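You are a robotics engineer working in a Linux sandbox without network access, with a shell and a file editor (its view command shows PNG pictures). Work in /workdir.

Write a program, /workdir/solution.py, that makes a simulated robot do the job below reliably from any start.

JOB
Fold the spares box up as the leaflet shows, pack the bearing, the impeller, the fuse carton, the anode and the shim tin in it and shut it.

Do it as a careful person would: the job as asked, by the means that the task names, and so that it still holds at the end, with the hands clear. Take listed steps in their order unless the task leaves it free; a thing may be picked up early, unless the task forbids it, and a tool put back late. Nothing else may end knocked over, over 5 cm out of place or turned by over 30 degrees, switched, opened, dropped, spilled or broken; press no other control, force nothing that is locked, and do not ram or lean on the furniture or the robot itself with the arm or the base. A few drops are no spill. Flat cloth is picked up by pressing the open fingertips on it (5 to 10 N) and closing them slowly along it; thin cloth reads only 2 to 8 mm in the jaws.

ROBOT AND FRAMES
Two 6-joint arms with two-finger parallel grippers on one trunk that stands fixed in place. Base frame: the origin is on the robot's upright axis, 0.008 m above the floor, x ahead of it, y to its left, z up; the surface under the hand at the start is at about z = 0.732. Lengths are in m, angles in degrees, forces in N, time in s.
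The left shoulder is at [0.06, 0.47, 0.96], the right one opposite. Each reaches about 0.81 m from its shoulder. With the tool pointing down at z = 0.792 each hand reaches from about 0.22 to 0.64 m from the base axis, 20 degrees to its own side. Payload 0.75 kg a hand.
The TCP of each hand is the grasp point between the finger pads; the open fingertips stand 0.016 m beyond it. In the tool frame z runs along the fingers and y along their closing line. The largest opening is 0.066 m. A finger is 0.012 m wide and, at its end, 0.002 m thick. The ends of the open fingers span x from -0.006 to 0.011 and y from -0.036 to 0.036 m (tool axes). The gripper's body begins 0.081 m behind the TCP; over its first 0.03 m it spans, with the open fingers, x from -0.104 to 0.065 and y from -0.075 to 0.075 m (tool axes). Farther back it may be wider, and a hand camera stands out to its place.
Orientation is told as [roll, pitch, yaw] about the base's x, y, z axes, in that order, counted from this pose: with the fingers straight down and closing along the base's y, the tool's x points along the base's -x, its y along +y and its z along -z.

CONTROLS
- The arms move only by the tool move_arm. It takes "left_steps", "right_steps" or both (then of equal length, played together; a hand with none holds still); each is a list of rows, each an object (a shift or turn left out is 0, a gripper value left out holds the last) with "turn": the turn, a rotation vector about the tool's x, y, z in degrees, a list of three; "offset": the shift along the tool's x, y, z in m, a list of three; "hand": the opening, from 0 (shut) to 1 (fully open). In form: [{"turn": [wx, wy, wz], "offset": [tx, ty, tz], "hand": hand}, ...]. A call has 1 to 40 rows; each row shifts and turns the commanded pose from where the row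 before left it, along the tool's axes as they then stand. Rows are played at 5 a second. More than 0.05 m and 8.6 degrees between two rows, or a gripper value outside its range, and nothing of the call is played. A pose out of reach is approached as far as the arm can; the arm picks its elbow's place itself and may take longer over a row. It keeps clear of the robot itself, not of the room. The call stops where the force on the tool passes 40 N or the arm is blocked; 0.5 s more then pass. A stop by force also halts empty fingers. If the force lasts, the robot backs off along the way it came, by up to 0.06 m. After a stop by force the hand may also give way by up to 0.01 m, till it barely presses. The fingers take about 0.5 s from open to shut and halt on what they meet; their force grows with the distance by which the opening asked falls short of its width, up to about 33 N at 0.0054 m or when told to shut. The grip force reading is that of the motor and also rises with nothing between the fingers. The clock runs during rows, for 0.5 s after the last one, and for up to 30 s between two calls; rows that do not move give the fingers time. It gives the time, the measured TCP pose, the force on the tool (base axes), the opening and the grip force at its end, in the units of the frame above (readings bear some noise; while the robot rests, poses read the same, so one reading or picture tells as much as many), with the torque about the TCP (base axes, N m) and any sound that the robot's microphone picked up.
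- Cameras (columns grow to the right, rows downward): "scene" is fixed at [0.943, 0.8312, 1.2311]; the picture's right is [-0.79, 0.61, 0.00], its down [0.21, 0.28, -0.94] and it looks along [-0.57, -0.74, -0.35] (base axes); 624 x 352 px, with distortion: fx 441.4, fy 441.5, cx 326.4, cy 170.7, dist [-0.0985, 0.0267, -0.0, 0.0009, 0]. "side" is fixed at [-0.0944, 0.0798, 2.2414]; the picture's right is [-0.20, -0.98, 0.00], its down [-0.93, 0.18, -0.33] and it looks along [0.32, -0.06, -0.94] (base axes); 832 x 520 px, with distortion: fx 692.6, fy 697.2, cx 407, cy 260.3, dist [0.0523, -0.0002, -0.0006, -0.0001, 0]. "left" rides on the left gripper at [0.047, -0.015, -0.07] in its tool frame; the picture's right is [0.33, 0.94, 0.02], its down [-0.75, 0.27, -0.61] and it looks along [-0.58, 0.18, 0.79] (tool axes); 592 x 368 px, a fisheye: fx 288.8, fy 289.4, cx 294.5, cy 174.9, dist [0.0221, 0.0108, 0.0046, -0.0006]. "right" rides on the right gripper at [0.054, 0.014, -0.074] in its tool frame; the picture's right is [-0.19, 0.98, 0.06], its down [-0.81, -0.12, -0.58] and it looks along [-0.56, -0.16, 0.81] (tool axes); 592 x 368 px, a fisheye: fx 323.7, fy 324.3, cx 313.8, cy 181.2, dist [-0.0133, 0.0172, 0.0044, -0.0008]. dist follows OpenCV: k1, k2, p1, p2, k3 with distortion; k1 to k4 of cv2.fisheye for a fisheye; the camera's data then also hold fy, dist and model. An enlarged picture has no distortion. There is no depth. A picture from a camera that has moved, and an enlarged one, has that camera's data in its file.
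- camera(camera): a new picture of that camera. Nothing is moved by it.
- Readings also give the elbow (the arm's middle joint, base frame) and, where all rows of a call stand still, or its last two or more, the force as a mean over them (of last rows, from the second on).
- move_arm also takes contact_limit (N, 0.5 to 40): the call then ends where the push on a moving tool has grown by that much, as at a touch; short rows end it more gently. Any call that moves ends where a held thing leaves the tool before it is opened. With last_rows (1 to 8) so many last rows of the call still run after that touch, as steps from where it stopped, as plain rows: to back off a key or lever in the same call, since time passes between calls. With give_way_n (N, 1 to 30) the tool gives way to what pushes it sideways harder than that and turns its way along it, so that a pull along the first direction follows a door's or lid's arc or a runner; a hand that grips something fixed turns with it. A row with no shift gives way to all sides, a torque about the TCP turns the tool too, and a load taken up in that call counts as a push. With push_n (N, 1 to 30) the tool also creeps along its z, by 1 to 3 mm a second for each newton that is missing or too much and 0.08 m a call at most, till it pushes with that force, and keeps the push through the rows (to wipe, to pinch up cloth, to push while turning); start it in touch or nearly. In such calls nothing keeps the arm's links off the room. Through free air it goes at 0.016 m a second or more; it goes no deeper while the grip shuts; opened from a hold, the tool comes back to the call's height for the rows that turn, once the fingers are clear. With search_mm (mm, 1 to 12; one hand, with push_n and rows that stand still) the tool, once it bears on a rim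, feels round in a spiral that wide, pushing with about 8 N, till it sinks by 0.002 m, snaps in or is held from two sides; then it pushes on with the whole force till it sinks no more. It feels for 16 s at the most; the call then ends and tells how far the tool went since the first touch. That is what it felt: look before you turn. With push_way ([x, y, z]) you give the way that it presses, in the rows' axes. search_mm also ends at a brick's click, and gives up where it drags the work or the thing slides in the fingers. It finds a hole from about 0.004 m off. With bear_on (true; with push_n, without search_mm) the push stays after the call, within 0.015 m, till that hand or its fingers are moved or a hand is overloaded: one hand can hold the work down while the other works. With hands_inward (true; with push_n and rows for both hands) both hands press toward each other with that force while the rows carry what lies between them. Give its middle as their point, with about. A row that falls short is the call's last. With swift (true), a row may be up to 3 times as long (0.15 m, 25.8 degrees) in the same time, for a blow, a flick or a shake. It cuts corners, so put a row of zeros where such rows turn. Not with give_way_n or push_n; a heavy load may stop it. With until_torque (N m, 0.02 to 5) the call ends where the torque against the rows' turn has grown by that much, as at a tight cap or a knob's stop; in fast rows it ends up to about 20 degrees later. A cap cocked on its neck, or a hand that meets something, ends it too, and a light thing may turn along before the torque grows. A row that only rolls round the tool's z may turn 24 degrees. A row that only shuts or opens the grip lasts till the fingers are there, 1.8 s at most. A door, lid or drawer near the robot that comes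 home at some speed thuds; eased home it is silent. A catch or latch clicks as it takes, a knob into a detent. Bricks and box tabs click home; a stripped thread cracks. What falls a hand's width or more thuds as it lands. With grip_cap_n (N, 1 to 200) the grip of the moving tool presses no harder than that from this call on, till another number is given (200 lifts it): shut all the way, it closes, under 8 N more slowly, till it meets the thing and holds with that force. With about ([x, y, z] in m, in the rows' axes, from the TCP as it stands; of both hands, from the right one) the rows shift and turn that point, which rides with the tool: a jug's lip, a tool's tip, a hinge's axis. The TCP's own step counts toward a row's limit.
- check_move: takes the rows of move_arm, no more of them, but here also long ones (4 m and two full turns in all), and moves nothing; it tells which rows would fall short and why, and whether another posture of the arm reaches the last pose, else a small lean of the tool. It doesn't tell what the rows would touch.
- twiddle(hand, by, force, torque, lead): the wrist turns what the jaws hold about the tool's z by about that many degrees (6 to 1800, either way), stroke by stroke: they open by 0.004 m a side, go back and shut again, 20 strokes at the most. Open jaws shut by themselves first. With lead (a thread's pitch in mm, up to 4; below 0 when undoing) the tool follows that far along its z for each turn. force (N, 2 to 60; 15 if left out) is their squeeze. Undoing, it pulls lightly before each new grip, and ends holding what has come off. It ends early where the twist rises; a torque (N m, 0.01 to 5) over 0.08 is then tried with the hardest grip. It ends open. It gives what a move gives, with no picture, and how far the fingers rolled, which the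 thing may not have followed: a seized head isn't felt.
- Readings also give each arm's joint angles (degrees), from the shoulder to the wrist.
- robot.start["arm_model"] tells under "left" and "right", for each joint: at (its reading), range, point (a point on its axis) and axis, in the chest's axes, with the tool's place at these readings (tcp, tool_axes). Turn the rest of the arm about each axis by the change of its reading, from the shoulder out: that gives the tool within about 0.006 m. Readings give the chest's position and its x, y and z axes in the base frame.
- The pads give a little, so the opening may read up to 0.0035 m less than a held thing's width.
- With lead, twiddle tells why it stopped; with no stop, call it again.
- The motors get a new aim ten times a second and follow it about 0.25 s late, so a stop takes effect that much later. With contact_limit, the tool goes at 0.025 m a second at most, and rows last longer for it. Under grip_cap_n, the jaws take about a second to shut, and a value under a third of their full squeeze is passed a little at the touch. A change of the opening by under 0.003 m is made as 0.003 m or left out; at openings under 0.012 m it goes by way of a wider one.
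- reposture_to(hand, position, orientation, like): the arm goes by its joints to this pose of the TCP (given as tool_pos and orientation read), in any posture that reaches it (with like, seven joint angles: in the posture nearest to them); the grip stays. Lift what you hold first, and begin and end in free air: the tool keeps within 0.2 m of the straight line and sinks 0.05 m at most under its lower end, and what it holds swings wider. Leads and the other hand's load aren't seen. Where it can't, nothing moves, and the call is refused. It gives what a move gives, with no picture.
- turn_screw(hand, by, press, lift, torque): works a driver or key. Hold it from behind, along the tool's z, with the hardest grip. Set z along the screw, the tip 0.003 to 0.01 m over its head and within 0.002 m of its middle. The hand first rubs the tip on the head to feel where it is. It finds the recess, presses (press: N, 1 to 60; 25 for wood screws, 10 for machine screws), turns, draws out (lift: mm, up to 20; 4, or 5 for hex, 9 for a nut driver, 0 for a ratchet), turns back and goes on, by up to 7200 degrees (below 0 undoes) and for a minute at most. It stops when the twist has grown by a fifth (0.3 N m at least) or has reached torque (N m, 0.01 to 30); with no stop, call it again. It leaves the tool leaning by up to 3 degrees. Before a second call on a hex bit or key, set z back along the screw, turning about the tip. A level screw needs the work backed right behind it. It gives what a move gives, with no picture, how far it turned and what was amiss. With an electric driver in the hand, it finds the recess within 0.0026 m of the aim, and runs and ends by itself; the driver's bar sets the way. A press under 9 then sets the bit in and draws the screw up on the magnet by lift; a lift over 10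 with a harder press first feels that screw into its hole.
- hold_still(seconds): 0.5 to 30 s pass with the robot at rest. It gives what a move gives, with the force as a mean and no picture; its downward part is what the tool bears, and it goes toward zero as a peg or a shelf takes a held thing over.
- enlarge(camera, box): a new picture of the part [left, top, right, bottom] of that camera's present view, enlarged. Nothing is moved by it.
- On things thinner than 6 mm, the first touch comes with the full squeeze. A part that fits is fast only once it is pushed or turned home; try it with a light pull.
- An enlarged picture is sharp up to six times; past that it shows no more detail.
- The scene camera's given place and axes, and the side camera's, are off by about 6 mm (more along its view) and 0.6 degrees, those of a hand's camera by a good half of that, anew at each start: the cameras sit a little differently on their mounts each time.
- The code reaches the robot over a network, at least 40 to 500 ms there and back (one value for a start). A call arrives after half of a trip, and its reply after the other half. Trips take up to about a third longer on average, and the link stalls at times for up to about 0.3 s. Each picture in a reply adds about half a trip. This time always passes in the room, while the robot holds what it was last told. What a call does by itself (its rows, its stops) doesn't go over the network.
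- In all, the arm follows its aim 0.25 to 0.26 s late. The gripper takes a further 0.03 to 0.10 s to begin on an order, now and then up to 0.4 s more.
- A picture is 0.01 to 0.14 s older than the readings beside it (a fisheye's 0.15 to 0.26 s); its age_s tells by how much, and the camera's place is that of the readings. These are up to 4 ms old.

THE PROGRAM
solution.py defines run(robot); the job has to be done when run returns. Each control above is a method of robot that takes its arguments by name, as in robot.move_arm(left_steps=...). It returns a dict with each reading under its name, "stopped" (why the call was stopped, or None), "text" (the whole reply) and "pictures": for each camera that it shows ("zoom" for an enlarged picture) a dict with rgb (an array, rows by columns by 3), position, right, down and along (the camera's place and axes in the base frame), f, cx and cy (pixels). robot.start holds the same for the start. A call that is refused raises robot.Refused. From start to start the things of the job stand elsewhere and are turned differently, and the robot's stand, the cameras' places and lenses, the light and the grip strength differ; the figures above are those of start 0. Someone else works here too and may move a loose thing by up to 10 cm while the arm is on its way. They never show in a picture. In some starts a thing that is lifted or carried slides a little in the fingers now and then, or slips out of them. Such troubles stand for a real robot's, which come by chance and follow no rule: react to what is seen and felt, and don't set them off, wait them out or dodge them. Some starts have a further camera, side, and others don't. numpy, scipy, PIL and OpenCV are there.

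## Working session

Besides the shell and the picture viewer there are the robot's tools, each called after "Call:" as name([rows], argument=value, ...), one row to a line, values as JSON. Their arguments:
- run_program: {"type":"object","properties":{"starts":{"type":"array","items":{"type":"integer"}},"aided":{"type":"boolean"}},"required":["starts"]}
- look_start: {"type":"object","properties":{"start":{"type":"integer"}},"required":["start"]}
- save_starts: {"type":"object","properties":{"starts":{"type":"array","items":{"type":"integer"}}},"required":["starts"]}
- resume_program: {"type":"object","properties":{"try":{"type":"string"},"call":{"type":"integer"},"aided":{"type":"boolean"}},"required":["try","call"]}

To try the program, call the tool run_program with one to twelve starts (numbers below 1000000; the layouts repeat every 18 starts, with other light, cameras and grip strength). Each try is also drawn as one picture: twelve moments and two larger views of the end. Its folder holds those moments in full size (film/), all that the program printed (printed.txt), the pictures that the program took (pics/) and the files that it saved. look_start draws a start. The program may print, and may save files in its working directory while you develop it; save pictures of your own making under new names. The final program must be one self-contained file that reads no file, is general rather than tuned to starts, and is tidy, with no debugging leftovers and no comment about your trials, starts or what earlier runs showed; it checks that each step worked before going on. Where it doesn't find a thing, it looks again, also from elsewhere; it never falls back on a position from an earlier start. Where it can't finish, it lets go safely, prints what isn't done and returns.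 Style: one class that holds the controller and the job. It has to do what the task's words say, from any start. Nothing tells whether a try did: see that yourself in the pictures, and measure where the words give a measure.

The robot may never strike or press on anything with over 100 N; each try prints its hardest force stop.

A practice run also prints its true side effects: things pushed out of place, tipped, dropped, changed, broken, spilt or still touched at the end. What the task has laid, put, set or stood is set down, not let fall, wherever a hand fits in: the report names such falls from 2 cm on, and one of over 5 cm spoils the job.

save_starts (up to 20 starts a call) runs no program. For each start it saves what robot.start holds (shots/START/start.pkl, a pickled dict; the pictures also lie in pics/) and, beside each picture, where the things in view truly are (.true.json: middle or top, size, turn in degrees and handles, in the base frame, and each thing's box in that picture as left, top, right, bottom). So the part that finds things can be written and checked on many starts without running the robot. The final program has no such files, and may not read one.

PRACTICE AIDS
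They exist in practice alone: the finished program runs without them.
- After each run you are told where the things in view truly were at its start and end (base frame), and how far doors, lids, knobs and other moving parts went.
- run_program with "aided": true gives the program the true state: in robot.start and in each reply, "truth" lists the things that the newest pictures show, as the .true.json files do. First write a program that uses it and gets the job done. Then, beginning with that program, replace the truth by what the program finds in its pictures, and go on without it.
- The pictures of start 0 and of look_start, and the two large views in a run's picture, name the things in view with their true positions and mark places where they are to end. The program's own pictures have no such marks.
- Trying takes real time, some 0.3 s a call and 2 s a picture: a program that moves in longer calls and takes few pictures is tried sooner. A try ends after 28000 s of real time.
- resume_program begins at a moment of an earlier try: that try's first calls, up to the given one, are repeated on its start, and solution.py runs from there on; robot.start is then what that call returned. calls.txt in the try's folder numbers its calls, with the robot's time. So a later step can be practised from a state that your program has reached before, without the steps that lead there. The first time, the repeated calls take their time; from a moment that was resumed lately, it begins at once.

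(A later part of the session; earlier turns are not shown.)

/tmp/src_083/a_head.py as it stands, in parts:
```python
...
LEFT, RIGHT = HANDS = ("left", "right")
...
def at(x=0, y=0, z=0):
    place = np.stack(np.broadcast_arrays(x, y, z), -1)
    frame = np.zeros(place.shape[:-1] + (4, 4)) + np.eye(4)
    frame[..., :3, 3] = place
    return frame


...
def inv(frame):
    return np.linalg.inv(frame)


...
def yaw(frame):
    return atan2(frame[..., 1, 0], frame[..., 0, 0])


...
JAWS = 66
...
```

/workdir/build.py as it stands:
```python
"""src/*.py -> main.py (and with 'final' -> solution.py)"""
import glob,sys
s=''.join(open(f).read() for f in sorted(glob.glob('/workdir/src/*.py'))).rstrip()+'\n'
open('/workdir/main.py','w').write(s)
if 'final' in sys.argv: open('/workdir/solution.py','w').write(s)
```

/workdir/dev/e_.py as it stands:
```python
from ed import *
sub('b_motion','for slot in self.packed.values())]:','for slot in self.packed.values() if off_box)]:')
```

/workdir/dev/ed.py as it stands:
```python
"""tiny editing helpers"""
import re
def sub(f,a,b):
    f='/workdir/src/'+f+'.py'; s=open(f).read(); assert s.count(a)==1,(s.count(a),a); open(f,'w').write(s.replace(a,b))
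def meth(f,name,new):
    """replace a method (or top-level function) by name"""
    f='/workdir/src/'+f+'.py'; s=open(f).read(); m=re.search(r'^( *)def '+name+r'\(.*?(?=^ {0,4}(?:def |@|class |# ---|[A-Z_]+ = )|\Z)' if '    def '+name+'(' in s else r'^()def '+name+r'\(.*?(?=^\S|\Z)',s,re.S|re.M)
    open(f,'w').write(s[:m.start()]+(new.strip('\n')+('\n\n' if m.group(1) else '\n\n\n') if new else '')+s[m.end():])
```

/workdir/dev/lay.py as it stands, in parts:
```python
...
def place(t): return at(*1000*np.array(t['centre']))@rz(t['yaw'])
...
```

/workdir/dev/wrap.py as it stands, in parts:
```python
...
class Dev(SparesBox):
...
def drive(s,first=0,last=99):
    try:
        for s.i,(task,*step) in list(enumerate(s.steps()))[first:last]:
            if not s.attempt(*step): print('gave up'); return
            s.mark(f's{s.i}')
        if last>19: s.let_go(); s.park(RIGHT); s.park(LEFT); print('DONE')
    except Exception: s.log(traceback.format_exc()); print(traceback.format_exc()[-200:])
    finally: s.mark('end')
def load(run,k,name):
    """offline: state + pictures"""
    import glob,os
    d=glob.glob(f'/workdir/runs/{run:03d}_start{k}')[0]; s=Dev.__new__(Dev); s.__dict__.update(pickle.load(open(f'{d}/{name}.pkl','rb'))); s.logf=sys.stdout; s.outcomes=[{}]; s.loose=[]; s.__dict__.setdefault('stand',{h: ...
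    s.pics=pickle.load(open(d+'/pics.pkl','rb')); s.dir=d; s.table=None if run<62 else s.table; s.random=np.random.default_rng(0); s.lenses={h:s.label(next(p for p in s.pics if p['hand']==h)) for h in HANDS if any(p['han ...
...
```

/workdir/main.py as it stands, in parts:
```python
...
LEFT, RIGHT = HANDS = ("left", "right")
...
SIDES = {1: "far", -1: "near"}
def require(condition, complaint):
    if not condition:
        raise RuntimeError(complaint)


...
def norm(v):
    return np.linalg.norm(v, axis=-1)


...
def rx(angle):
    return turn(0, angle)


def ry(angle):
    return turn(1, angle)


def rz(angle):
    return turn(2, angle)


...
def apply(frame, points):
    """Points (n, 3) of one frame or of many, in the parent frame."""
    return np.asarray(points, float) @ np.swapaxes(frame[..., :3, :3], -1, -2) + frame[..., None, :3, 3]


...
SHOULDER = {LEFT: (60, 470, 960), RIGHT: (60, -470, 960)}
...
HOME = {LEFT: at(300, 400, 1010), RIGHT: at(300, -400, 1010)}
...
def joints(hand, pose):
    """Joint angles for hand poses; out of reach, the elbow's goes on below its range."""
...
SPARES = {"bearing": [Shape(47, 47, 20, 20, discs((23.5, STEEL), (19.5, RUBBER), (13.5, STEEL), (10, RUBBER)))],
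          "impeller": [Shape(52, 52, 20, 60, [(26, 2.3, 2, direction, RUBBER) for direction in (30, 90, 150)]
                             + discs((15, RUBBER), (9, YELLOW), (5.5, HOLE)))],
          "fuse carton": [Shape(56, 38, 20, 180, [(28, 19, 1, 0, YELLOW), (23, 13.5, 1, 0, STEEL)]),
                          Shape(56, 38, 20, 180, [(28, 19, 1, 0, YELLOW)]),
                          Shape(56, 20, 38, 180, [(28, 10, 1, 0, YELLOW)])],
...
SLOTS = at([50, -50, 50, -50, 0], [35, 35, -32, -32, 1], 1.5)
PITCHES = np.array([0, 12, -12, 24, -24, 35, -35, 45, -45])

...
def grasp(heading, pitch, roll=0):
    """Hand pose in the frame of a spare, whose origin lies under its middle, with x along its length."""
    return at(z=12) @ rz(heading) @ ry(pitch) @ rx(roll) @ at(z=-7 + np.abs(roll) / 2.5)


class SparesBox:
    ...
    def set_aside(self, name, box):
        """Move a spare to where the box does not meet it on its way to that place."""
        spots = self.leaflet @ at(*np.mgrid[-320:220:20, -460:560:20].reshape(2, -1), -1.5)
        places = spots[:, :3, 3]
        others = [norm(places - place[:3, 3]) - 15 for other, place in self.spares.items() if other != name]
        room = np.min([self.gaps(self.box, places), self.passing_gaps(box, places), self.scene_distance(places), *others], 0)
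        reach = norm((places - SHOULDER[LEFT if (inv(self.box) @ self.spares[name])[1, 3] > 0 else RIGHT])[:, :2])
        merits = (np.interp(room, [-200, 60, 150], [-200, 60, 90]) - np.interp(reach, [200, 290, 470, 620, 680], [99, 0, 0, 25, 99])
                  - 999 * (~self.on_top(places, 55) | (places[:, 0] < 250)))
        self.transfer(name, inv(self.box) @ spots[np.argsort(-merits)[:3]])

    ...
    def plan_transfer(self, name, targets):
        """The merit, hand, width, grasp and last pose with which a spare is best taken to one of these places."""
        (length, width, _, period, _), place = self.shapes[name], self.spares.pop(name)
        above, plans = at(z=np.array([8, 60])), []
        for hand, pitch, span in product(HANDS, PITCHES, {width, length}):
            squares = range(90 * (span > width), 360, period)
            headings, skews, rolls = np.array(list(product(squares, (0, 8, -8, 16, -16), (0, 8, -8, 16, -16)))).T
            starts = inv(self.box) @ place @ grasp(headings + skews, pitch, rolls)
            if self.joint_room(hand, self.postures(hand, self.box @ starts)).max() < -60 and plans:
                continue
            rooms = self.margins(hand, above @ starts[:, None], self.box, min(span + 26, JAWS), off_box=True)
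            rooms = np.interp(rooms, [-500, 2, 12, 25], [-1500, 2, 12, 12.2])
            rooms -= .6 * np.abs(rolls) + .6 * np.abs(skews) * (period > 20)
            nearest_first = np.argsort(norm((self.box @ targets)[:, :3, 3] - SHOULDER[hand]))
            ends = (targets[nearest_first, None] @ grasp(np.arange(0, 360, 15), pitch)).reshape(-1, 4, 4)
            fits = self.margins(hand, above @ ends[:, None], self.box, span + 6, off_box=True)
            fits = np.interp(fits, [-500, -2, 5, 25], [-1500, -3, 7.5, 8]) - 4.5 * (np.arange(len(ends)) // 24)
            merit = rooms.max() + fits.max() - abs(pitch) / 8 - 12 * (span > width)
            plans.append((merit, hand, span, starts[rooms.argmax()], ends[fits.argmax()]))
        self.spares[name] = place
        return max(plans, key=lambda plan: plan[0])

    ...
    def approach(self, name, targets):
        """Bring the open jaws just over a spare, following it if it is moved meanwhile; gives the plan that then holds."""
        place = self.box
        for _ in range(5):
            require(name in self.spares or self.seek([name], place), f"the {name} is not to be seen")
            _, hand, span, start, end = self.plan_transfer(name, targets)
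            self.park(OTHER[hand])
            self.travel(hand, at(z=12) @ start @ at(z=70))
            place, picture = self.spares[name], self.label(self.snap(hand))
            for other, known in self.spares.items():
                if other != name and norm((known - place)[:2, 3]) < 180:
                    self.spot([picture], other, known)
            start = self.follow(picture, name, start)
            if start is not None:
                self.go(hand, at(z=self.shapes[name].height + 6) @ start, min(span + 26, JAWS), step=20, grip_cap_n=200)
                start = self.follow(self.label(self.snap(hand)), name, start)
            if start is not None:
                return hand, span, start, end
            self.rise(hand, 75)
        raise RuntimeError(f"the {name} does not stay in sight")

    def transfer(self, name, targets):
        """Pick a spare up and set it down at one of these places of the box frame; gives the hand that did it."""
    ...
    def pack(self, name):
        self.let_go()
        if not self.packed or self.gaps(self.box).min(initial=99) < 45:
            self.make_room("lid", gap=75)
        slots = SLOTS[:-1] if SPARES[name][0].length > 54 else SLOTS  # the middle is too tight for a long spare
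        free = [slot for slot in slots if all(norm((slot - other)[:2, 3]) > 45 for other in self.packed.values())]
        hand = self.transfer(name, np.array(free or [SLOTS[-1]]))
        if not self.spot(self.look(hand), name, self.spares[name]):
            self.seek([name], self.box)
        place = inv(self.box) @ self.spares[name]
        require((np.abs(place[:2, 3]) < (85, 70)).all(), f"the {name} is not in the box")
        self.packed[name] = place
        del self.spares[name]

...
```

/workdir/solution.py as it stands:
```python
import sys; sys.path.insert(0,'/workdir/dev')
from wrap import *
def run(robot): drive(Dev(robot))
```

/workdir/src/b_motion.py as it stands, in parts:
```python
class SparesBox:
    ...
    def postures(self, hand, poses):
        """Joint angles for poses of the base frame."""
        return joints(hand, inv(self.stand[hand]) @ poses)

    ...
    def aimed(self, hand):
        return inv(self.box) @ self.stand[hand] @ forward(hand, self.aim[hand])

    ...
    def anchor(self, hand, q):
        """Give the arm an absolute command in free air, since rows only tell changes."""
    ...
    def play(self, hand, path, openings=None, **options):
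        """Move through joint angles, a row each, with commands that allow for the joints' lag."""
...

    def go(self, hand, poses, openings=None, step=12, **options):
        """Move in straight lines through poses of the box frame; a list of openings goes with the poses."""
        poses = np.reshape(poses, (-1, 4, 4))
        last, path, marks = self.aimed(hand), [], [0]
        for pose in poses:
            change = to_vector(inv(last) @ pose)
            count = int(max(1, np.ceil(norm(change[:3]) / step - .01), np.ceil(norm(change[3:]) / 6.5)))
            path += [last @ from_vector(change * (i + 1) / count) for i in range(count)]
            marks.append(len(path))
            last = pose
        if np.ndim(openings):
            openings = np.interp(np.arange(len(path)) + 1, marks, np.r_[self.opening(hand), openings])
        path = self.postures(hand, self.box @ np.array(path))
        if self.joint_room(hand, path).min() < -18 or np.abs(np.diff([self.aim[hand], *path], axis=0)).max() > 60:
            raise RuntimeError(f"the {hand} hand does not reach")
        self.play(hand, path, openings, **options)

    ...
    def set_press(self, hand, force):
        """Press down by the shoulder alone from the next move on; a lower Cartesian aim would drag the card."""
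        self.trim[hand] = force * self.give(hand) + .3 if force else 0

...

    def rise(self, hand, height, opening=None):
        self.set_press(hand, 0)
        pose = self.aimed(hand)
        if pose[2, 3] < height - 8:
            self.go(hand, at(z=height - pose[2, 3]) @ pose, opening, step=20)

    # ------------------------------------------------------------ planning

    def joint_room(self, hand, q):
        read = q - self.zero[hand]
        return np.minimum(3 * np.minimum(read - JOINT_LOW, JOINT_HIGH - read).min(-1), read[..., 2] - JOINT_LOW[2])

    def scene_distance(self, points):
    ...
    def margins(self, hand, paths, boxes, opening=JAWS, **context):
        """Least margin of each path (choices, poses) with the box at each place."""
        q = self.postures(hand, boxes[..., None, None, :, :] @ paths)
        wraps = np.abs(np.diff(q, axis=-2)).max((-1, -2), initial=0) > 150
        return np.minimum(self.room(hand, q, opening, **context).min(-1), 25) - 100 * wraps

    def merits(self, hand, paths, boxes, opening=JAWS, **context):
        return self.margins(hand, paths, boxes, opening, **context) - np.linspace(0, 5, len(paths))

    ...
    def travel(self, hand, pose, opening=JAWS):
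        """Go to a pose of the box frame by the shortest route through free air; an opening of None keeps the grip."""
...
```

```bash
cd /workdir && awk '/MARK s15/,0' runs/085_start56/log.txt | cut -c1-130 | head -24; cat > /tmp/t.py <<'EOF'
import sys; sys.path.insert(0,'/workdir/dev')
from wrap import *
s=load(85,56,'s15'); print(s.spares['anode'][:3,3],yaw(s.spares['anode']),s.zero[RIGHT])
name='anode'; place=s.spares.pop(name); above=at(z=np.array([8,60]))
for pitch in (45,-45,55,-55,63,-63,70,-70):
  for span in (30,52):
    squares = range(90 * (span > 30), 360, 180)
    H,S,R=np.array(list(product(squares, (0, 8, -8, 16, -16), (0, 8, -8, 16, -16)))).T
    starts = inv(s.box) @ place @ grasp(H + S, pitch, R)
    rooms = s.margins(RIGHT, above @ starts[:, None], s.box, min(span + 26, JAWS), off_box=True)
    i=rooms.argmax(); print(pitch,span,rooms.max().round(),H[i],S[i],R[i],rooms[(S==0)&(R==0)].round(), s.postures(RIGHT,s.box@starts[i])-s.zero[RIGHT])
s.spares[name]=place
print(s.plan_transfer(name,SLOTS[[2]])[:3])
EOF
python3 /tmp/t.py; sed -n 140,200p src/a_head.py
```

```text
MARK s15 535 t=1448 real=1581
536 r approach/travel [ 168 -306   66] w66 N0 P0  @4,3,-1,0
DET shim tin/0 z158 0.52 [-3.  2.] pic537
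DET anode/0 z158 0.80 [ 1. -1.] pic537
538 r approach/travel [ 167 -304  123] w66 N0 P0  @4,3,-1,0
539 r approach/travel [ 167 -298   65] w66 N0 P-0  @4,3,-1,0
DET shim tin/0 z163 0.16 [-86.  -4.] pic540
DET anode/0 z163 0.79 [ 1. -1.] pic540
FAIL 16 the right hand does not reach
542 r travel/anchor [ 167 -299   62] w0 N0 P0  @4,3,-1,0
543 r view/travel [ 32  21 205] w66 N0 P6  @4,3,-1,0
545 r travel/anchor [ 33  23 211] w0 N0 P0  @4,3,-1,0
546 r view/travel [-81  10 197] w66 N0 P3  @4,3,-1,0
548 r view/travel [-26 -64 162] w66 N0 P-1  @4,3,-1,0
549 LOOK q0.96 1s [ 0 -1  0] fbe95/84
550 r approach/travel [ 156 -268   77] w66 N0 P-1  @4,3,-1,-0
551 r approach/travel [ 169 -304   69] w66 N0 P-1  @4,3,-1,-0
DET shim tin/0 z166 0.15 [ 175. -120.] pic552
DET anode/0 z166 0.80 [ 1. -1.] pic552
FAIL 16 the right hand does not reach
554 r travel/anchor [ 169 -304   69] w0 N0 P0  @4,3,-1,-0
555 r view/travel [ 21   7 214] w66 N0 P6  @4,3,-1,-0
557 r travel/anchor [ 22  11 221] w0 N0 P0  @4,3,-1,-0
558 r view/travel [-75  21 186] w66 N0 P-0  @4,3,-1,-0
[ 773.8 -235.6  749.6] 105.00000000000001 [-0.8 -0.2 -0.1  1.3  1.8 -2.9]
45 30 -105.0 180 -16 16 [-269. -244.] [  8.5  83.5 -11.1  42.9  62.8  96.1]
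45 52 -23.0 90 -16 -16 [ -42. -478.] [  18.5   72.8   34.     4.2   24.6 -169. ]
-45 30 -105.0 0 -16 -16 [-242. -267.] [  9.   83.1 -11.3  42.6  62.8 -83.2]
-45 52 -29.0 270 -16 16 [-468.  -56.] [18.3 74.9 28.7  3.9 27.8 11.3]
55 30 -104.0 180 -16 16 [-282. -252.] [  6.6  86.  -11.1  54.8  62.6  90.7]
55 52 -17.0 90 8 8 [ -20. -522.] [  20.6   70.7   43.9  -28.9    9.9 -151.8]
-55 30 -104.0 0 -16 -16 [-250. -279.] [  7.   85.4 -11.   54.5  62.6 -88.5]
-55 52 -13.0 270 -16 16 [-513.  -22.] [19.1 69.5 45.3 -1.2  7.1 13.7]
63 30 -106.0 180 -16 16 [-293. -261.] [  5.3  88.2 -11.9  64.3  63.2  86.6]
63 52 -37.0 90 16 -8 [ -38. -553.] [12.1 75.4 39.3 77.4 24.  95.7]
-63 30 -105.0 0 -16 -16 [-258. -290.] [  5.6  87.5 -11.6  64.   63.2 -92.7]
-63 52 -17.0 270 8 -16 [-545.  -30.] [ 23.6  70.8  47.7 -96.1  14.1  97.7]
70 30 -110.0 180 -16 16 [-302. -268.] [  4.5  90.2 -13.4  72.5  64.3  83.1]
70 52 -55.0 90 8 8 [ -55. -576.] [  20.5   71.5   52.8 -162.1   13.2  -16.8]
-70 30 -109.0 0 -16 -16 [-266. -299.] [  4.7  89.5 -12.8  72.2  64.2 -96.2]
-70 52 -18.0 270 -8 16 [-569.  -20.] [  17.    70.4   53.7  151.6   14.4 -147.9]
(np.float64(-125.89153780574772), 'right', 52)
    q = np.moveaxis(q, -1, 0)
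    elbow = at(*SHOULDER[hand]) @ rz(q[0]) @ ry(q[1]) @ at(*UPPER_ARM) @ ry(q[2])
    wrist = elbow @ at(z=FOREARM) @ rz(q[3])
    return elbow, wrist, wrist @ ry(q[4]) @ rz(q[5]) @ at(z=WRIST_TO_TCP) @ TCP_TO_HAND


def forward(hand, q):
    return links(hand, q)[2]


def joints(hand, pose):
    """Joint angles for hand poses; out of reach, the elbow's goes on below its range."""
    flange = pose @ inv(at(z=WRIST_TO_TCP) @ TCP_TO_HAND)
    x, y, z = np.moveaxis(flange[..., :3, 3] - SHOULDER[hand], -1, 0)
    upper, crank = np.hypot(UPPER_ARM[0], UPPER_ARM[2]), atan2(UPPER_ARM[0], UPPER_ARM[2])
    c = (x * x + y * y + z * z - upper ** 2 - FOREARM ** 2) / (2 * upper * FOREARM)
    bend = np.degrees(np.arccos(np.clip(c, -1, 1)))
    waist = atan2(y, x)
    shoulder = atan2(np.hypot(x, y), z) - atan2(FOREARM * sin(bend), upper + FOREARM * cos(bend)) - crank
    m = ry(-shoulder - bend - crank) @ rz(-waist) @ flange
    return np.stack([waist, shoulder, bend + crank - 60 * np.maximum(c - 1, 0),
                     atan2(m[..., 1, 2], m[..., 0, 2]), np.degrees(np.arccos(np.clip(m[..., 2, 2], -1, 1))),
                     atan2(m[..., 2, 1], -m[..., 2, 0])], -1)


def lag(hand, q, way):
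    """How far gravity and friction leave each joint from its command, after it has moved that way."""
    elbow, wrist, pose = links(hand, q)
    outward = np.array([cos(q[0]), sin(q[0]), 0]) / 1000
    e, w, g = elbow[:3, 3], wrist[:3, 3], apply(pose, [(24, 0, 113)])[0]
    masses = [(.545, e), (.73, e + .625 * (w - e)), (.705, g)]
    at_shoulder, at_elbow = (9.81 * sum(m * (p - o) @ outward for m, p in masses) for o in (SHOULDER[hand], e))
    at_wrist = np.cross(g - w, [0, 0, -.0069])
    middle = [0, .35 + .152 * at_shoulder, .09 * at_elbow,
              1.3 * wrist[:3, 2] @ at_wrist, .4 * wrist[:3, 1] @ at_wrist, 0]
    return middle - way * [.16, .64 + .074 * at_shoulder, .33 + .06 * at_elbow, .22, .3, .22]


def balls(hand, q, opening, loaded=False):
    """Centres and radii of balls round the fingers (the first eight), the hand, the forearm and a held spare."""
    elbow, _, pose = links(hand, q)
    finger = FINGER_BALLS + [0, opening / 2, 0, 0]
    lens = [(-52, 15 if hand == RIGHT else -15, 102, 22)]
    groups = [(pose, np.vstack([finger, finger * [1, -1, 1, 1], HAND_BALLS, lens])), (elbow, FOREARM_BALLS)]
    if loaded:
        groups.append((at(*np.moveaxis(pose[..., :3, 3], -1, 0)), LOAD_BALLS))
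    return (np.concatenate([apply(frame, group[:, :3]) for frame, group in groups], -2),
            np.concatenate([group[:, 3] for _, group in groups]))


# ---------------------------------------------------------------- the blank

def mirrored(half):
    return half + [(-x, y) for x, y in half[::-1]]


def blank_panels():
    """name: parent, its crease (x, y, direction in which the panel leaves it), convex pieces of its outline."""
    tab = [(35.5, -180), (71, -180), (71, -184.8), (69, -187.4), (37.2, -187.4), (35.5, -184.8)]
    panels = {
        "base": (None, (0, 0, 0), [mirrored([(96.6, -81.8), (96.6, 81.7)])]),
```

```bash
cd /workdir && python3 - <<'EOF'
import pickle
d=pickle.load(open('shots/56/start.pkl','rb')); print([j['range'] for j in d['arm_model']['right']['joints']] if 'joints' in d['arm_model']['right'] else d['arm_model']['right'])
EOF
cat > /tmp/t.py <<'EOF'
import sys; sys.path.insert(0,'/workdir/dev')
from wrap import *
s=load(85,56,'s15'); e=load(85,56,'end'); 
name='anode'; s.spares.pop(name); place=e.spares[name]; print(place[:3,3],yaw(place)); above=at(z=np.array([8,60]))
for pitch in (-45,-52,-60,52):
 for short in (0,8,12,16):
    H,S,R=np.array(list(product((90,270), (0, 8, -8), (0, 8, -8)))).T
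    starts = inv(s.box) @ place @ rz(H+S)@at(short*np.sign(pitch))@ grasp(0, pitch, R)
    rooms = s.margins(RIGHT, above @ starts[:, None], s.box, JAWS, off_box=True)
    i=(rooms-.6*abs(S)-.6*abs(R)).argmax(); print(pitch,short,rooms[i].round(),H[i],S[i],R[i], s.postures(RIGHT,s.box@starts[i])-s.zero[RIGHT])
EOF
python3 /tmp/t.py; grep -h "out of reach" runs/0[6-8]*/log.txt | cut -c1-260 | tail -8
```

```text
{'at': [-47.3, -15.77, 0.0, 115.28, -0.03, 82.05, -47.28], 'range': [[-175.0, 175.0], [-104.0, 70.0], [0.0, 0.0], [2.0, 178.0], [-175.0, 175.0], [-105.0, 126.0], [-175.0, 175.0]], 'point': [[0.06, -0.47, -0.0481], [0.06, -0.47, 0.0], [0.06, -0.47, 0.0], [0.0436, -0.4522, 0.3049], [0.1773, -0.5972, 0.2719], [0.2442, -0.6697, 0.2553], [0.2422, -0.6676, 0.1506]], 'axis': [[0.0, 0.0, 1.0], [0.735, 0.6781, 0.0], [0.0, 0.0, 0.0], [0.735, 0.6781, 0.0], [0.6688, -0.7249, -0.1652], [0.7349, 0.6782, -0.0005], [-0.0188, 0.0196, -0.9996]], 'slides': [False, False, False, False, False, False, False], 'tcp': [0.2405, -0.6657, 0.0557], 'tool_axes': [[-0.9998, 0.0009, 0.018], [0.0013, 0.9998, 0.0196], [-0.018, 0.0196, -0.9996]]}
[ 773.1 -235.9  749.6] 119.99999999999999
-45 0 -41.0 270 0 -8 [19.1 79.2 19.4 -0.8 34.2 -5.9]
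-45 8 -25.0 270 0 -8 [18.9 73.3 31.4 -0.4 28.1 -6.3]
-45 12 -19.0 270 0 -8 [18.8 71.4 35.3 -0.3 26.1 -6.5]
-45 16 -15.0 270 0 -8 [18.7 69.8 38.6 -0.1 24.4 -6.7]
-52 0 -20.0 270 0 -8 [18.7 71.9 38.2  3.7 15.9 -9.4]
-52 8 -12.0 270 0 -8 [ 18.6  69.1  44.    5.2  13.  -11. ]
-52 12 -9.0 270 0 -8 [ 18.5  67.9  46.5   6.1  11.7 -11.9]
-52 16 -5.0 270 0 -8 [ 18.4  66.8  48.8   7.2  10.5 -13. ]
-60 0 -22.0 270 0 0 [ 15.5  72.4  42.1  62.6  12.9 -68.1]
-60 8 -15.0 270 0 0 [ 15.3  70.   47.2  72.5  12.1 -78.4]
-60 12 -12.0 270 0 0 [ 15.2  69.   49.4  77.3  11.9 -83.4]
-60 16 -9.0 270 0 0 [ 15.1  68.   51.6  82.   11.8 -88.2]
52 0 -18.0 90 0 8 [ 18.6  71.   41.4   4.7  13.7 169.6]
52 8 -10.0 90 0 8 [ 18.4  68.5  46.6   6.6  11.  167.6]
52 12 -14.0 90 0 0 [ 15.5  69.8  43.9  37.1  17.7 136.5]
52 16 -11.0 90 0 0 [ 15.4  68.6  46.4  39.7  16.7 133.7]
169 r fold_side/travel [-143  -67   94] w64 N0 P358  @1,-5,-2,-0 right hand out of reach, approached as far as the arm can: row 5 (row 5: the arm would meet the robot's body; short by 0.004 m and 4.0 degrees)
170 r fold_side/travel [-143  -67   94] w64 N0 P380  @1,-5,-2,-0 right hand out of reach, approached as far as the arm can: row 1 (row 1: the arm would meet the robot's body; short by 0.001 m and 4.0 degrees)
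173 r fold_side [-104  -47   41] w64 N0 P265  @1,-5,-2,-0 right hand out of reach, approached as far as the arm can: row 1 (row 1: the arm would meet the robot's body; short by 0.013 m and 1.0 degrees)
76 r fold_side/prise [111  60  14] w51 N6 P12 fs40 @0,1,-4,1 right hand out of reach, approached as far as the arm can: row 10 (row 10: the arm can't take that pose from this posture; short by 0.005 m and 2.0 de
69 r prise/lift_edge [111  62  15] w53 N7 P13 fs42 @2,1,-4,1 right hand out of reach, approached as far as the arm can: row 10 (row 10: the arm can't take that pose from this posture; short by 0.005 m and 2.0 de
66 r prise/lift_edge [109  61  15] w52 N8 P15 fs41 @-0,1,-3,-0 right hand out of reach, approached as far as the arm can: row 10 (row 10: the arm can't take that pose from this posture; short by 0.005 m and 2.0 de
```

```bash
cd /workdir && python3 - <<'EOF'
import json,glob,numpy as np
for d in sorted(glob.glob('/workdir/shots/*'),key=lambda d:int(d.split('/')[-1])):
    k=int(d.split('/')[-1])
    if k%18 not in (2,15): continue
    T={t['name']:t for f in glob.glob(d+'/pics/*.true.json') for t in json.load(open(f))['things']}
    print(k,[(n[:5],T[n]['centre'],T[n]['yaw']) for n in ('anode','shim tin') if n in T])
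EOF
grep -n "def grasp" -B8 -A4 src/a_strokes.py | tail -8; ls runs | grep -E "start(15|33|51|105)$"
```

```text
2 [('anode', [0.707, -0.218, 0.748], -60.0), ('shim ', [0.672, -0.361, 0.748], 136.0)]
15 [('anode', [0.416, 0.316, 0.745], -91.0), ('shim ', [0.77, -0.365, 0.745], 4.0)]
33 [('anode', [0.416, 0.316, 0.746], -91.0), ('shim ', [0.77, -0.365, 0.747], 4.0)]
51 [('anode', [0.417, 0.316, 0.752], -91.0), ('shim ', [0.769, -0.365, 0.752], 4.0)]
56 [('anode', [0.777, -0.229, 0.758], -60.0), ('shim ', [0.742, -0.372, 0.758], 136.0)]
69 [('anode', [0.417, 0.316, 0.746], -91.0), ('shim ', [0.769, -0.365, 0.747], 4.0)]
74 [('anode', [0.777, -0.229, 0.758], -60.0), ('shim ', [0.742, -0.372, 0.758], 136.0)]
87 [('anode', [0.416, 0.316, 0.74], -91.0), ('shim ', [0.77, -0.365, 0.74], 4.0)]
92 [('anode', [0.777, -0.229, 0.754], -60.0), ('shim ', [0.742, -0.372, 0.754], 136.0)]
123 [('anode', [0.416, 0.316, 0.745], -91.0), ('shim ', [0.77, -0.365, 0.745], 4.0)]
128 [('anode', [0.707, -0.218, 0.748], -60.0), ('shim ', [0.672, -0.361, 0.749], 136.0)]
141 [('anode', [0.417, 0.316, 0.754], -91.0), ('shim ', [0.769, -0.365, 0.754], 4.0)]
146 [('anode', [0.707, -0.218, 0.748], -60.0), ('shim ', [0.672, -0.361, 0.748], 136.0)]
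159 [('anode', [0.417, 0.316, 0.74], -91.0), ('shim ', [0.769, -0.365, 0.741], 4.0)]
164 [('anode', [0.777, -0.229, 0.757], -60.0), ('shim ', [0.742, -0.372, 0.757], 136.0)]
177 [('anode', [0.416, 0.316, 0.756], -91.0), ('shim ', [0.77, -0.365, 0.756], 4.0)]
182 [('anode', [0.707, -0.218, 0.745], -60.0), ('shim ', [0.672, -0.361, 0.746], 136.0)]
280-    return 2 * common / (variance + np.sum(mask * (face ** 2).sum(2)))
281-
282-
283:def grasp(heading, pitch, roll=0):
284-    """Hand pose in the frame of a spare, whose origin lies under its middle, with x along its length."""
285-    return at(z=12) @ rz(heading) @ ry(pitch) @ rx(roll) @ at(z=-7 + np.abs(roll) / 2.5)
286-
287-
066_start15
067_start15
070_start33
072_start51
073_start105
076_start105
```

```bash
cd /workdir && cat > solution.py <<'EOF'
import sys; sys.path.insert(0,'/workdir/dev')
from wrap import *
def run(robot):
    s=Dev(robot); s.box=at(z=732); h=RIGHT
    s.anchor(h,joints(h,HOME[h]))
    q=np.array([10,62,25,0,15,0.])
    s.play(h,np.linspace(s.aim[h],q,25)[1:])
    for q2,q5 in ((66,13),(67,11),(68,9),(68.5,8),(69,6),(69.5,4),(70,2),(70.5,2),(71,2)):
        q=np.array([10,q2,25,0,q5,0.])
        try: s.play(h,[q])
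        except RuntimeError as e: print(e, [l[60:200] for l in s.reply['text'].split('\n') if 'reach' in l]); break
        print(q2,s.sent[h][1].round(1),s.reply['right_joint angles'])
EOF
```

```text
(no output)
```

Call:
run_program(starts=[56], aided=true)

```text
start 56: the program ran to its end; ended at 15 s after 11 calls; force stops 0; side effects: none; picture: runs/086_start56/film.png
truly, at the start (base frame, m): spares box middle [0.464, -0.074, 0.75], turned 30.0 degrees; bearing middle [0.558, 0.352, 0.758], turned 147.0 degrees; spares box inside top [0.463, -0.072, 0.751], turned 30.0 degrees; impeller middle [0.29, 0.448, 0.759], turned 40.0 degrees; fuse carton middle [0.607, -0.324, 0.758], turned -31.0 degrees; anode middle [0.777, -0.229, 0.758], turned -60.0 degrees; shim tin middle [0.742, -0.372, 0.758], turned 136.0 degrees; spares box lid middle [0.361, 0.106, 0.75], turned to 0.0 degrees (shut 90.0, open 0.0); spares box lid flap middle [0.313, 0.19, 0.75], turned to 0.0 degrees (shut 90.0, open 0.0); spares box left lid wing middle [0.263, 0.054, 0.75], turned to 0.0 degrees (shut 90.0, open 0.0); spares box right lid wing middle [0.456, 0.164, 0.75], turned to 0.0 degrees (shut 90.0, open 0.0); spares box back wall middle [0.411, 0.018, 0.75], turned to -0.0 degrees (shut 90.0, open 0.0); spares box left back ear middle [0.306, -0.042, 0.75], turned to 0.0 degrees (shut 90.0, open 0.0); spares box right back ear middle [0.517, 0.078, 0.75], turned to 0.0 degrees (shut 90.0, open 0.0); spares box left side middle [0.358, -0.134, 0.75], turned to 0.0 degrees (shut 90.0, open 0.0); spares box right side middle [0.569, -0.014, 0.75], turned to 0.0 degrees (shut 90.0, open 0.0)
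truly, at the end (base frame, m): spares box middle [0.464, -0.074, 0.75], turned 30.0 degrees; bearing middle [0.558, 0.352, 0.758], turned 147.0 degrees; spares box inside top [0.463, -0.072, 0.751], turned 30.0 degrees; impeller middle [0.29, 0.448, 0.759], turned 40.0 degrees; fuse carton middle [0.607, -0.324, 0.758], turned -31.0 degrees; anode middle [0.777, -0.229, 0.758], turned -60.0 degrees; shim tin middle [0.742, -0.372, 0.758], turned 136.0 degrees; spares box lid middle [0.361, 0.106, 0.75], turned to 0.0 degrees (shut 90.0, open 0.0); spares box lid flap middle [0.313, 0.19, 0.75], turned to 0.0 degrees (shut 90.0, open 0.0); spares box left lid wing middle [0.263, 0.054, 0.75], turned to 0.0 degrees (shut 90.0, open 0.0); spares box right lid wing middle [0.456, 0.164, 0.75], turned to 0.0 degrees (shut 90.0, open 0.0); spares box back wall middle [0.411, 0.018, 0.75], turned to -0.0 degrees (shut 90.0, open 0.0); spares box left back ear middle [0.306, -0.042, 0.75], turned to 0.0 degrees (shut 90.0, open 0.0); spares box right back ear middle [0.517, 0.078, 0.75], turned to 0.0 degrees (shut 90.0, open 0.0); spares box left side middle [0.358, -0.134, 0.75], turned to 0.0 degrees (shut 90.0, open 0.0); spares box right front ear middle [0.622, -0.107, 0.75], turned to -0.0 degrees (shut 90.0, open 0.0)
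truly, parts that move: spares box lid turns from 90 (shut) to 0 (open) degrees: 0 at the start, 0 to 0 on the way, 0 at the end; spares box lid flap turns from 90 (shut) to 0 (open) degrees: 0 at the start, 0 to 0 on the way, 0 at the end; spares box left lid wing turns from 90 (shut) to 0 (open) degrees: 0 at the start, 0 to 0 on the way, 0 at the end; spares box right lid wing turns from 90 (shut) to 0 (open) degrees: 0 at the start, 0 to 0 on the way, 0 at the end; spares box back wall turns from 90 (shut) to 0 (open) degrees: -0 at the start, -0 to -0 on the way, -0 at the end; spares box left back ear turns from 90 (shut) to 0 (open) degrees: 0 at the start, 0 to 0 on the way, 0 at the end; spares box right back ear turns from 90 (shut) to 0 (open) degrees: 0 at the start, 0 to 0 on the way, 0 at the end; spares box left side turns from 90 (shut) to 0 (open) degrees: 0 at the start, 0 to 0 on the way, 0 at the end
66 65.5 [10.0, 66.1, 0.0, 24.9, -0.4, 13.1, 0.2]
67 66.5 [10.0, 66.9, 0.0, 24.3, 0.0, 11.0, -0.4]
68 67.5 [10.0, 68.2, 0.0, 24.5, -0.8, 8.8, 0.7]
68.5 68.0 [10.0, 68.2, 0.0, 25.0, -1.6, 7.9, 1.5]
69 68.5 [9.9, 68.3, 0.0, 25.2, -2.2, 6.1, 2.1]
69.5 69.0 [9.9, 68.5, 0.0, 24.4, -3.6, 4.0, 3.4]
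70 69.5 [9.8, 69.2, 0.0, 23.9, -4.4, 1.9, 4.3]
70.5 70.0 [9.8, 69.6, 0.0, 24.2, -6.3, 2.0, 6.1]
71 70.5 [9.7, 70.3, 0.0, 25.7, -6.6, 1.0, 6.3]
```

```bash
cd /workdir && cat > /tmp/e3.py <<'EOF'
import sys; sys.path.insert(0,'/workdir/dev')
from ed import *
J='e_job'
sub('a_strokes','PITCHES = np.array([0, 12, -12, 24, -24, 35, -35, 45, -45])','PITCHES = np.array([0, 12, -12, 24, -24, 35, -35, 45, -45, 52, -52])')
meth('a_strokes','grasp','''
def grasp(heading, pitch, roll=0):
    """Hand pose in the frame of a spare, whose origin lies under its middle, with x along its length.

    At the flattest pitch, which serves the edge of the arm's reach, the fingers stop short of the middle.
    """
    short = pitch - np.clip(pitch, -45, 45)
    return rz(heading) @ at(short, 0, 12) @ ry(pitch) @ rx(roll) @ at(z=-7 + np.abs(roll) / 2.5)
''')
sub(J,'''            ends = (targets[nearest_first, None] @ grasp(np.arange(0, 360, 15), pitch)).reshape(-1, 4, 4)
            fits = self.margins(hand, above @ ends[:, None], self.box, span + 6, off_box=True)
''','''            laid = (targets[nearest_first, None] @ rz(np.arange(0, 360, 15))).reshape(-1, 4, 4)
            ends = laid @ grasp(0, pitch)
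            fits = self.margins(hand, above @ ends[:, None], self.box, span + 6, off_box=True)
            halves = apply(laid @ rz(90 * (span > width)), [(g * (length - width) / 2, 0, 0) for g in SIDES])
            for other in self.packed.values():
                fits = np.minimum(fits, norm(halves - other[:3, 3]).min(1) - width / 2 - 27)
''')
sub(J,'SHOULDER[LEFT if (inv(self.box) @ self.spares[name])[1, 3] > 0 else RIGHT]','SHOULDER[LEFT if self.spares[name][1, 3] > 0 else RIGHT]')
EOF
python3 /tmp/e3.py; python3 build.py; cat > /tmp/t.py <<'EOF'
import sys,glob,re; sys.path.insert(0,'/workdir/dev')
from wrap import *
from multiprocessing import Pool
def f(a):
    run,k=a; out=[]
    for i,name in enumerate(SPARES):
        try: s=load(run,k,f's{(13 if run>84 else 14)+max(i-1,0)}'); p=load(run,k,f's{(12 if run>84 else 13)+i}')
        except Exception as e: continue
        s.spares,s.packed=p.spares,p.packed; s.shapes={n:v[0] for n,v in SPARES.items()}
        if name not in s.spares: continue
        d=min(norm((s.spares[name][:3,3]-SHOULDER[h])[:2]) for h in HANDS)
        slots = SLOTS[:-1] if SPARES[name][0].length > 54 else SLOTS
        free = [slot for slot in slots if all(norm((slot - other)[:2, 3]) > 45 for other in s.packed.values())]
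        m,h,span,st,en=s.plan_transfer(name,np.array(free or [SLOTS[-1]])); s.spares.pop(name); ab=at(z=np.array([8,60]))
        if m<0 or d>640: out.append(f"{run}/{k} {name} d{d:.0f} m{m:.0f} {h} span{span} pitch{np.degrees(np.arccos(en[2,2])):.0f} room{s.margins(h,(ab@st)[None],s.box,min(span+26,66),off_box=True)[0]:.0f} fit{s.margins(h,(ab@en)[None],s.box,span+6,off_box=True)[0]:.0f} at {en[:2,3].round()}")
    return out
R=[tuple(map(int,re.findall(r'(\d+)_start(\d+)',d)[0])) for d in sorted(glob.glob('runs/0[78]*/s13.pkl'))]
for o in Pool(8).map(f,R):
    for l in o: print(l)
print(len(R))
EOF
OMP_NUM_THREADS=1 python3 /tmp/t.py
```

```text
70/12 impeller d680 m9 right span52 pitch35 room9 fit3 at [-52. -35.]
70/26 fuse carton d659 m15 left span38 pitch35 room24 fit9 at [53. 37.]
70/33 shim tin d723 m-17 right span44 pitch52 room3 fit-4 at [ 49. -31.]
72/36 bearing d704 m3 left span47 pitch45 room10 fit7 at [-0. -4.]
72/38 anode d689 m-8 right span52 pitch35 room7 fit1 at [4. 1.]
72/44 fuse carton d658 m17 left span38 pitch24 room12 fit14 at [52. 37.]
72/51 shim tin d724 m-16 right span44 pitch52 room5 fit-4 at [ 49. -31.]
72/53 anode d695 m-10 right span52 pitch45 room7 fit4 at [5. 2.]
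76/105 shim tin d725 m-12 right span44 pitch52 room3 fit-4 at [49. 34.]
76/55 impeller d662 m15 right span52 pitch35 room15 fit9 at [-53.  38.]
76/55 anode d648 m15 left span30 pitch35 room18 fit7 at [4. 1.]
83/126 bearing d685 m-45 right span47 pitch52 room-10 fit4 at [-50. -31.]
83/144 bearing d668 m1 right span47 pitch52 room5 fit7 at [-0. -0.]
83/54 bearing d683 m-41 right span47 pitch52 room-9 fit4 at [-50. -31.]
85/111 bearing d640 m17 right span47 pitch24 room22 fit10 at [-52. -34.]
85/139 anode d641 m12 right span30 pitch24 room19 fit11 at [-3.  2.]
85/145 impeller d660 m15 right span52 pitch35 room14 fit10 at [-53.  38.]
85/145 anode d649 m14 left span30 pitch35 room15 fit4 at [4. 1.]
85/54 bearing d685 m-45 right span47 pitch52 room-10 fit3 at [-50. -31.]
85/56 anode d751 m-71 right span52 pitch52 room-10 fit-0 at [-0. -0.]
85/57 bearing d641 m17 right span47 pitch24 room19 fit15 at [-52. -34.]
37
```

```bash
cd /workdir && cat > /tmp/e4.py <<'EOF'
import sys; sys.path.insert(0,'/workdir/dev')
from ed import *
J='e_job'
sub(J,'''        hand = self.transfer(name, np.array(free or [SLOTS[-1]]))
''','''        targets = np.array(free or [SLOTS[-1]])
        if name in self.spares and self.plan_transfer(name, targets)[0] < -10:
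            self.set_aside(name, self.box)  # no grasp that reaches it where it lies has room in the box
        hand = self.transfer(name, targets)
''')
EOF
python3 /tmp/e4.py; python3 build.py; cat > solution.py <<'EOF'
import sys; sys.path.insert(0,'/workdir/dev')
from wrap import *
def run(robot): drive(Dev(robot,'/workdir/runs/085_start56/s15.pkl'),16)
EOF
```

```text
(no output)
```

Call:
resume_program(try="085_start56", call=535, aided=true)

```text
start 56: the program ran to its end; ended at 1458 s after 7 calls; force stops 1, the hardest at 40 N; side effects: none; picture: runs/087_start56/film.png
truly, at the start (base frame, m): spares box middle [0.464, -0.074, 0.75], turned 30.0 degrees; bearing middle [0.558, 0.352, 0.758], turned 147.0 degrees; spares box inside top [0.463, -0.072, 0.751], turned 30.0 degrees; impeller middle [0.29, 0.448, 0.759], turned 40.0 degrees; fuse carton middle [0.607, -0.324, 0.758], turned -31.0 degrees; anode middle [0.777, -0.229, 0.758], turned -60.0 degrees; shim tin middle [0.742, -0.372, 0.758], turned 136.0 degrees; spares box lid middle [0.361, 0.106, 0.75], turned to 0.0 degrees (shut 90.0, open 0.0); spares box lid flap middle [0.313, 0.19, 0.75], turned to 0.0 degrees (shut 90.0, open 0.0); spares box left lid wing middle [0.263, 0.054, 0.75], turned to 0.0 degrees (shut 90.0, open 0.0); spares box right lid wing middle [0.456, 0.164, 0.75], turned to 0.0 degrees (shut 90.0, open 0.0); spares box back wall middle [0.411, 0.018, 0.75], turned to -0.0 degrees (shut 90.0, open 0.0); spares box left back ear middle [0.306, -0.042, 0.75], turned to 0.0 degrees (shut 90.0, open 0.0); spares box right back ear middle [0.517, 0.078, 0.75], turned to 0.0 degrees (shut 90.0, open 0.0); spares box left side middle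 [0.358, -0.134, 0.75], turned to 0.0 degrees (shut 90.0, open 0.0); spares box right side middle [0.569, -0.014, 0.75], turned to 0.0 degrees (shut 90.0, open 0.0)
truly, at the end (base frame, m): spares box middle [0.438, -0.053, 0.75], turned 27.0 degrees; bearing middle [0.385, -0.045, 0.761], turned 46.0 degrees; spares box inside top [0.437, -0.052, 0.751], turned 27.0 degrees; impeller middle [0.47, -0.003, 0.762], turned -122.0 degrees; fuse carton middle [0.404, -0.102, 0.761], turned -108.0 degrees; anode middle [0.777, -0.229, 0.758], turned -60.0 degrees; shim tin middle [0.742, -0.372, 0.758], turned 136.0 degrees; spares box right front ear middle [0.534, -0.092, 0.775], turned to 89.7 degrees (shut 90.0, open 0.0); spares box wall top middle [0.474, -0.123, 0.799], turned to 82.5 degrees (shut 90.0, open 0.0); spares box front wall middle [0.475, -0.126, 0.774], turned to 89.5 degrees (shut 90.0, open 0.0); spares box inner wall middle [0.472, -0.12, 0.775], turned to 96.6 degrees (shut 90.0, open 0.0); spares box lid flap middle [0.322, 0.171, 0.881], turned to 50.2 degrees (shut 90.0, open 0.0); spares box right side middle [0.524, -0.009, 0.774], turned to 88.7 degrees (shut 90.0, open 0.0); spares box left front ear middle [0.413, -0.154, 0.775], turned to 89.6 degrees (shut 90.0, open 0.0); spares box right lid wing middle [0.437, 0.147, 0.836], turned to 92.1 degrees (shut 90.0, open 0.0); leaflet middle [0.728, 0.104, 0.881], turned -54.0 degrees
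truly, parts that move: spares box lid turns from 90 (shut) to 0 (open) degrees: 0 at the start, -3.8 to 12.8 on the way, -0.6 at the end; spares box lid flap turns from 90 (shut) to 0 (open) degrees: 0 at the start, -18.9 to 54.6 on the way, 50.2 at the end; spares box left lid wing turns from 90 (shut) to 0 (open) degrees: 0 at the start, -0.1 to 172 on the way, 92.2 at the end; spares box right lid wing turns from 90 (shut) to 0 (open) degrees: 0 at the start, 0 to 172 on the way, 92.1 at the end; spares box back wall turns from 90 (shut) to 0 (open) degrees: -0 at the start, -0.3 to 90.7 on the way, 33.8 at the end; spares box left back ear turns from 90 (shut) to 0 (open) degrees: 0 at the start, -27.9 to 172 on the way, 95.5 at the end; spares box right back ear turns from 90 (shut) to 0 (open) degrees: 0 at the start, -8.7 to 172 on the way, 83.5 at the end; spares box left side turns from 90 (shut) to 0 (open) degrees: 0 at the start, 0 to 147 on the way, 88.8 at the end
16 the right hand does not reach
16 the right hand does not reach
16 the right hand does not reach
16 the right hand does not reach
16 the right hand does not reach
gave up
```

```bash
cd /workdir && cut -c1-260 runs/087_start56/log.txt; cat > /tmp/t.py <<'EOF'
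import sys; sys.path.insert(0,'/workdir/dev')
from wrap import *
s=load(87,56,'end'); h=RIGHT; print(s.aim[h]-s.zero[h], s.aimed(h)[:3,3])
e=load(85,56,'end'); s.spares['anode']=e.spares['anode']
m,h,span,st,en=s.plan_transfer('anode',SLOTS[[2]])
for z in (0,8,15,26,40,60,75): print(z,s.postures(h,s.box@at(z=z)@st)-s.zero[h])
print(s.postures(h,s.box@at(z=12)@st@at(z=70))-s.zero[h])
EOF
python3 /tmp/t.py
```

```text
536 r approach/travel [ 157 -299   61] w66 N0 P0  @4,3,-1,0
DET shim tin/0 z79 0.62 [5. 4.] pic537
DET anode/0 z79 0.68 [-1. -7.] pic537
FAIL 16 the right hand does not reach
FAIL 16 the right hand does not reach
FAIL 16 the right hand does not reach
FAIL 16 the right hand does not reach
FAIL 16 the right hand does not reach
MARK end 542 t=1455 real=13
[19.  49.4 73.8  9.5  1.5  3.8] [ 158.6 -301.    63.6]
0 [19.1 68.  46.6 -2.4 10.  -8. ]
8 [19.1 67.  47.2 -2.4 10.5 -8.1]
15 [19.1 66.1 47.6 -2.3 11.  -8.1]
26 [19.1 64.7 48.1 -2.3 11.9 -8.2]
40 [19.1 63.1 48.6 -2.2 13.  -8.3]
60 [19.1 60.9 48.9 -2.1 14.8 -8.4]
75 [19.1 59.4 48.9 -2.1 16.3 -8.4]
[19.1 49.3 74.1 -6.   1.3 -4.4]
```

```bash
cd /workdir && cat > /tmp/e5.py <<'EOF'
import sys; sys.path.insert(0,'/workdir/dev')
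from ed import *
J='e_job'; B='b_motion'
sub(B,'''        if self.joint_room(hand, path).min() < -18 or np.abs(np.diff([self.aim[hand], *path], axis=0)).max() > 60:
            raise RuntimeError(f"the {hand} hand does not reach")
''','''        require(self.can_follow(hand, path), f"the {hand} hand does not reach")
''')
sub(B,'''    def go(self, hand,''','''    def can_follow(self, hand, path):
        return self.joint_room(hand, path).min() > -18 and np.abs(np.diff([self.aim[hand], *path], axis=0)).max() < 60

    def go(self, hand,''')
meth(B,'rise','''
    def rise(self, hand, height, opening=None):
        """Lift the hand to that height: straight up, or else by the shoulder alone."""
        self.set_press(hand, 0)
        lift = height - self.aimed(hand)[2, 3]
        if lift > 8:
            lifts = np.linspace(0, lift, 2 + int(lift / 20))[1:]
            path = self.postures(hand, self.box @ at(z=lifts) @ self.aimed(hand))
            if not self.can_follow(hand, path):
                path = self.aim[hand] - np.outer(lifts, [0, .1, 0, 0, 0, 0])
            self.play(hand, path, opening)
''')
sub(J,'''            self.travel(hand, at(z=12) @ start @ at(z=70))
''','''            hovers = at(z=12) @ start @ ry([[0], [14], [-14]]) @ at(z=70)
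            self.travel(hand, hovers[self.merits(hand, hovers, self.box, off_box=True).clip(max=0).argmax(), 0])
''')
EOF
python3 /tmp/e5.py; python3 build.py
```

```text
(no output)
```

Call:
resume_program(try="085_start56", call=535, aided=true)

```text
start 56: the program ran to its end; ended at 1601 s after 67 calls; force stops 0; side effects: none; picture: runs/088_start56/film.png
truly, at the start (base frame, m): spares box middle [0.464, -0.074, 0.75], turned 30.0 degrees; bearing middle [0.558, 0.352, 0.758], turned 147.0 degrees; spares box inside top [0.463, -0.072, 0.751], turned 30.0 degrees; impeller middle [0.29, 0.448, 0.759], turned 40.0 degrees; fuse carton middle [0.607, -0.324, 0.758], turned -31.0 degrees; anode middle [0.777, -0.229, 0.758], turned -60.0 degrees; shim tin middle [0.742, -0.372, 0.758], turned 136.0 degrees; spares box lid middle [0.361, 0.106, 0.75], turned to 0.0 degrees (shut 90.0, open 0.0); spares box lid flap middle [0.313, 0.19, 0.75], turned to 0.0 degrees (shut 90.0, open 0.0); spares box left lid wing middle [0.263, 0.054, 0.75], turned to 0.0 degrees (shut 90.0, open 0.0); spares box right lid wing middle [0.456, 0.164, 0.75], turned to 0.0 degrees (shut 90.0, open 0.0); spares box back wall middle [0.411, 0.018, 0.75], turned to -0.0 degrees (shut 90.0, open 0.0); spares box left back ear middle [0.306, -0.042, 0.75], turned to 0.0 degrees (shut 90.0, open 0.0); spares box right back ear middle [0.517, 0.078, 0.75], turned to 0.0 degrees (shut 90.0, open 0.0); spares box left side middle [0.358, -0.134, 0.75], turned to 0.0 degrees (shut 90.0, open 0.0); spares box right side middle [0.569, -0.014, 0.75], turned to 0.0 degrees (shut 90.0, open 0.0)
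truly, at the end (base frame, m): spares box middle [0.438, -0.053, 0.75], turned 27.0 degrees; bearing middle [0.385, -0.045, 0.761], turned 46.0 degrees; spares box inside top [0.437, -0.052, 0.751], turned 27.0 degrees; impeller middle [0.47, -0.003, 0.762], turned -122.0 degrees; fuse carton middle [0.404, -0.102, 0.761], turned -108.0 degrees; anode middle [0.812, -0.234, 0.758], turned -31.0 degrees; shim tin middle [0.742, -0.372, 0.758], turned 136.0 degrees; spares box wall top middle [0.474, -0.123, 0.799], turned to 82.5 degrees (shut 90.0, open 0.0); spares box left side middle [0.352, -0.098, 0.774], turned to 88.8 degrees (shut 90.0, open 0.0); spares box front wall middle [0.475, -0.126, 0.774], turned to 89.5 degrees (shut 90.0, open 0.0); spares box inner wall middle [0.472, -0.12, 0.775], turned to 96.6 degrees (shut 90.0, open 0.0)
truly, parts that move: spares box lid turns from 90 (shut) to 0 (open) degrees: 0 at the start, -0.6 to 0 on the way, -0.6 at the end; spares box lid flap turns from 90 (shut) to 0 (open) degrees: 0 at the start, 0 to 50.2 on the way, 50.2 at the end; spares box left lid wing turns from 90 (shut) to 0 (open) degrees: 0 at the start, 0 to 92.2 on the way, 92.2 at the end; spares box right lid wing turns from 90 (shut) to 0 (open) degrees: 0 at the start, 0 to 92.1 on the way, 92.1 at the end; spares box back wall turns from 90 (shut) to 0 (open) degrees: -0 at the start, -0 to 33.8 on the way, 33.8 at the end; spares box left back ear turns from 90 (shut) to 0 (open) degrees: 0 at the start, 0 to 95.5 on the way, 95.5 at the end; spares box right back ear turns from 90 (shut) to 0 (open) degrees: 0 at the start, 0 to 83.5 on the way, 83.5 at the end; spares box left side turns from 90 (shut) to 0 (open) degrees: 0 at the start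, 0 to 88.8 on the way, 88.8 at the end
16 the anode is not in the jaws
16 the right hand does not reach
16 the right hand does not reach
16 the anode is not in the jaws
16 the left hand does not reach
gave up
```

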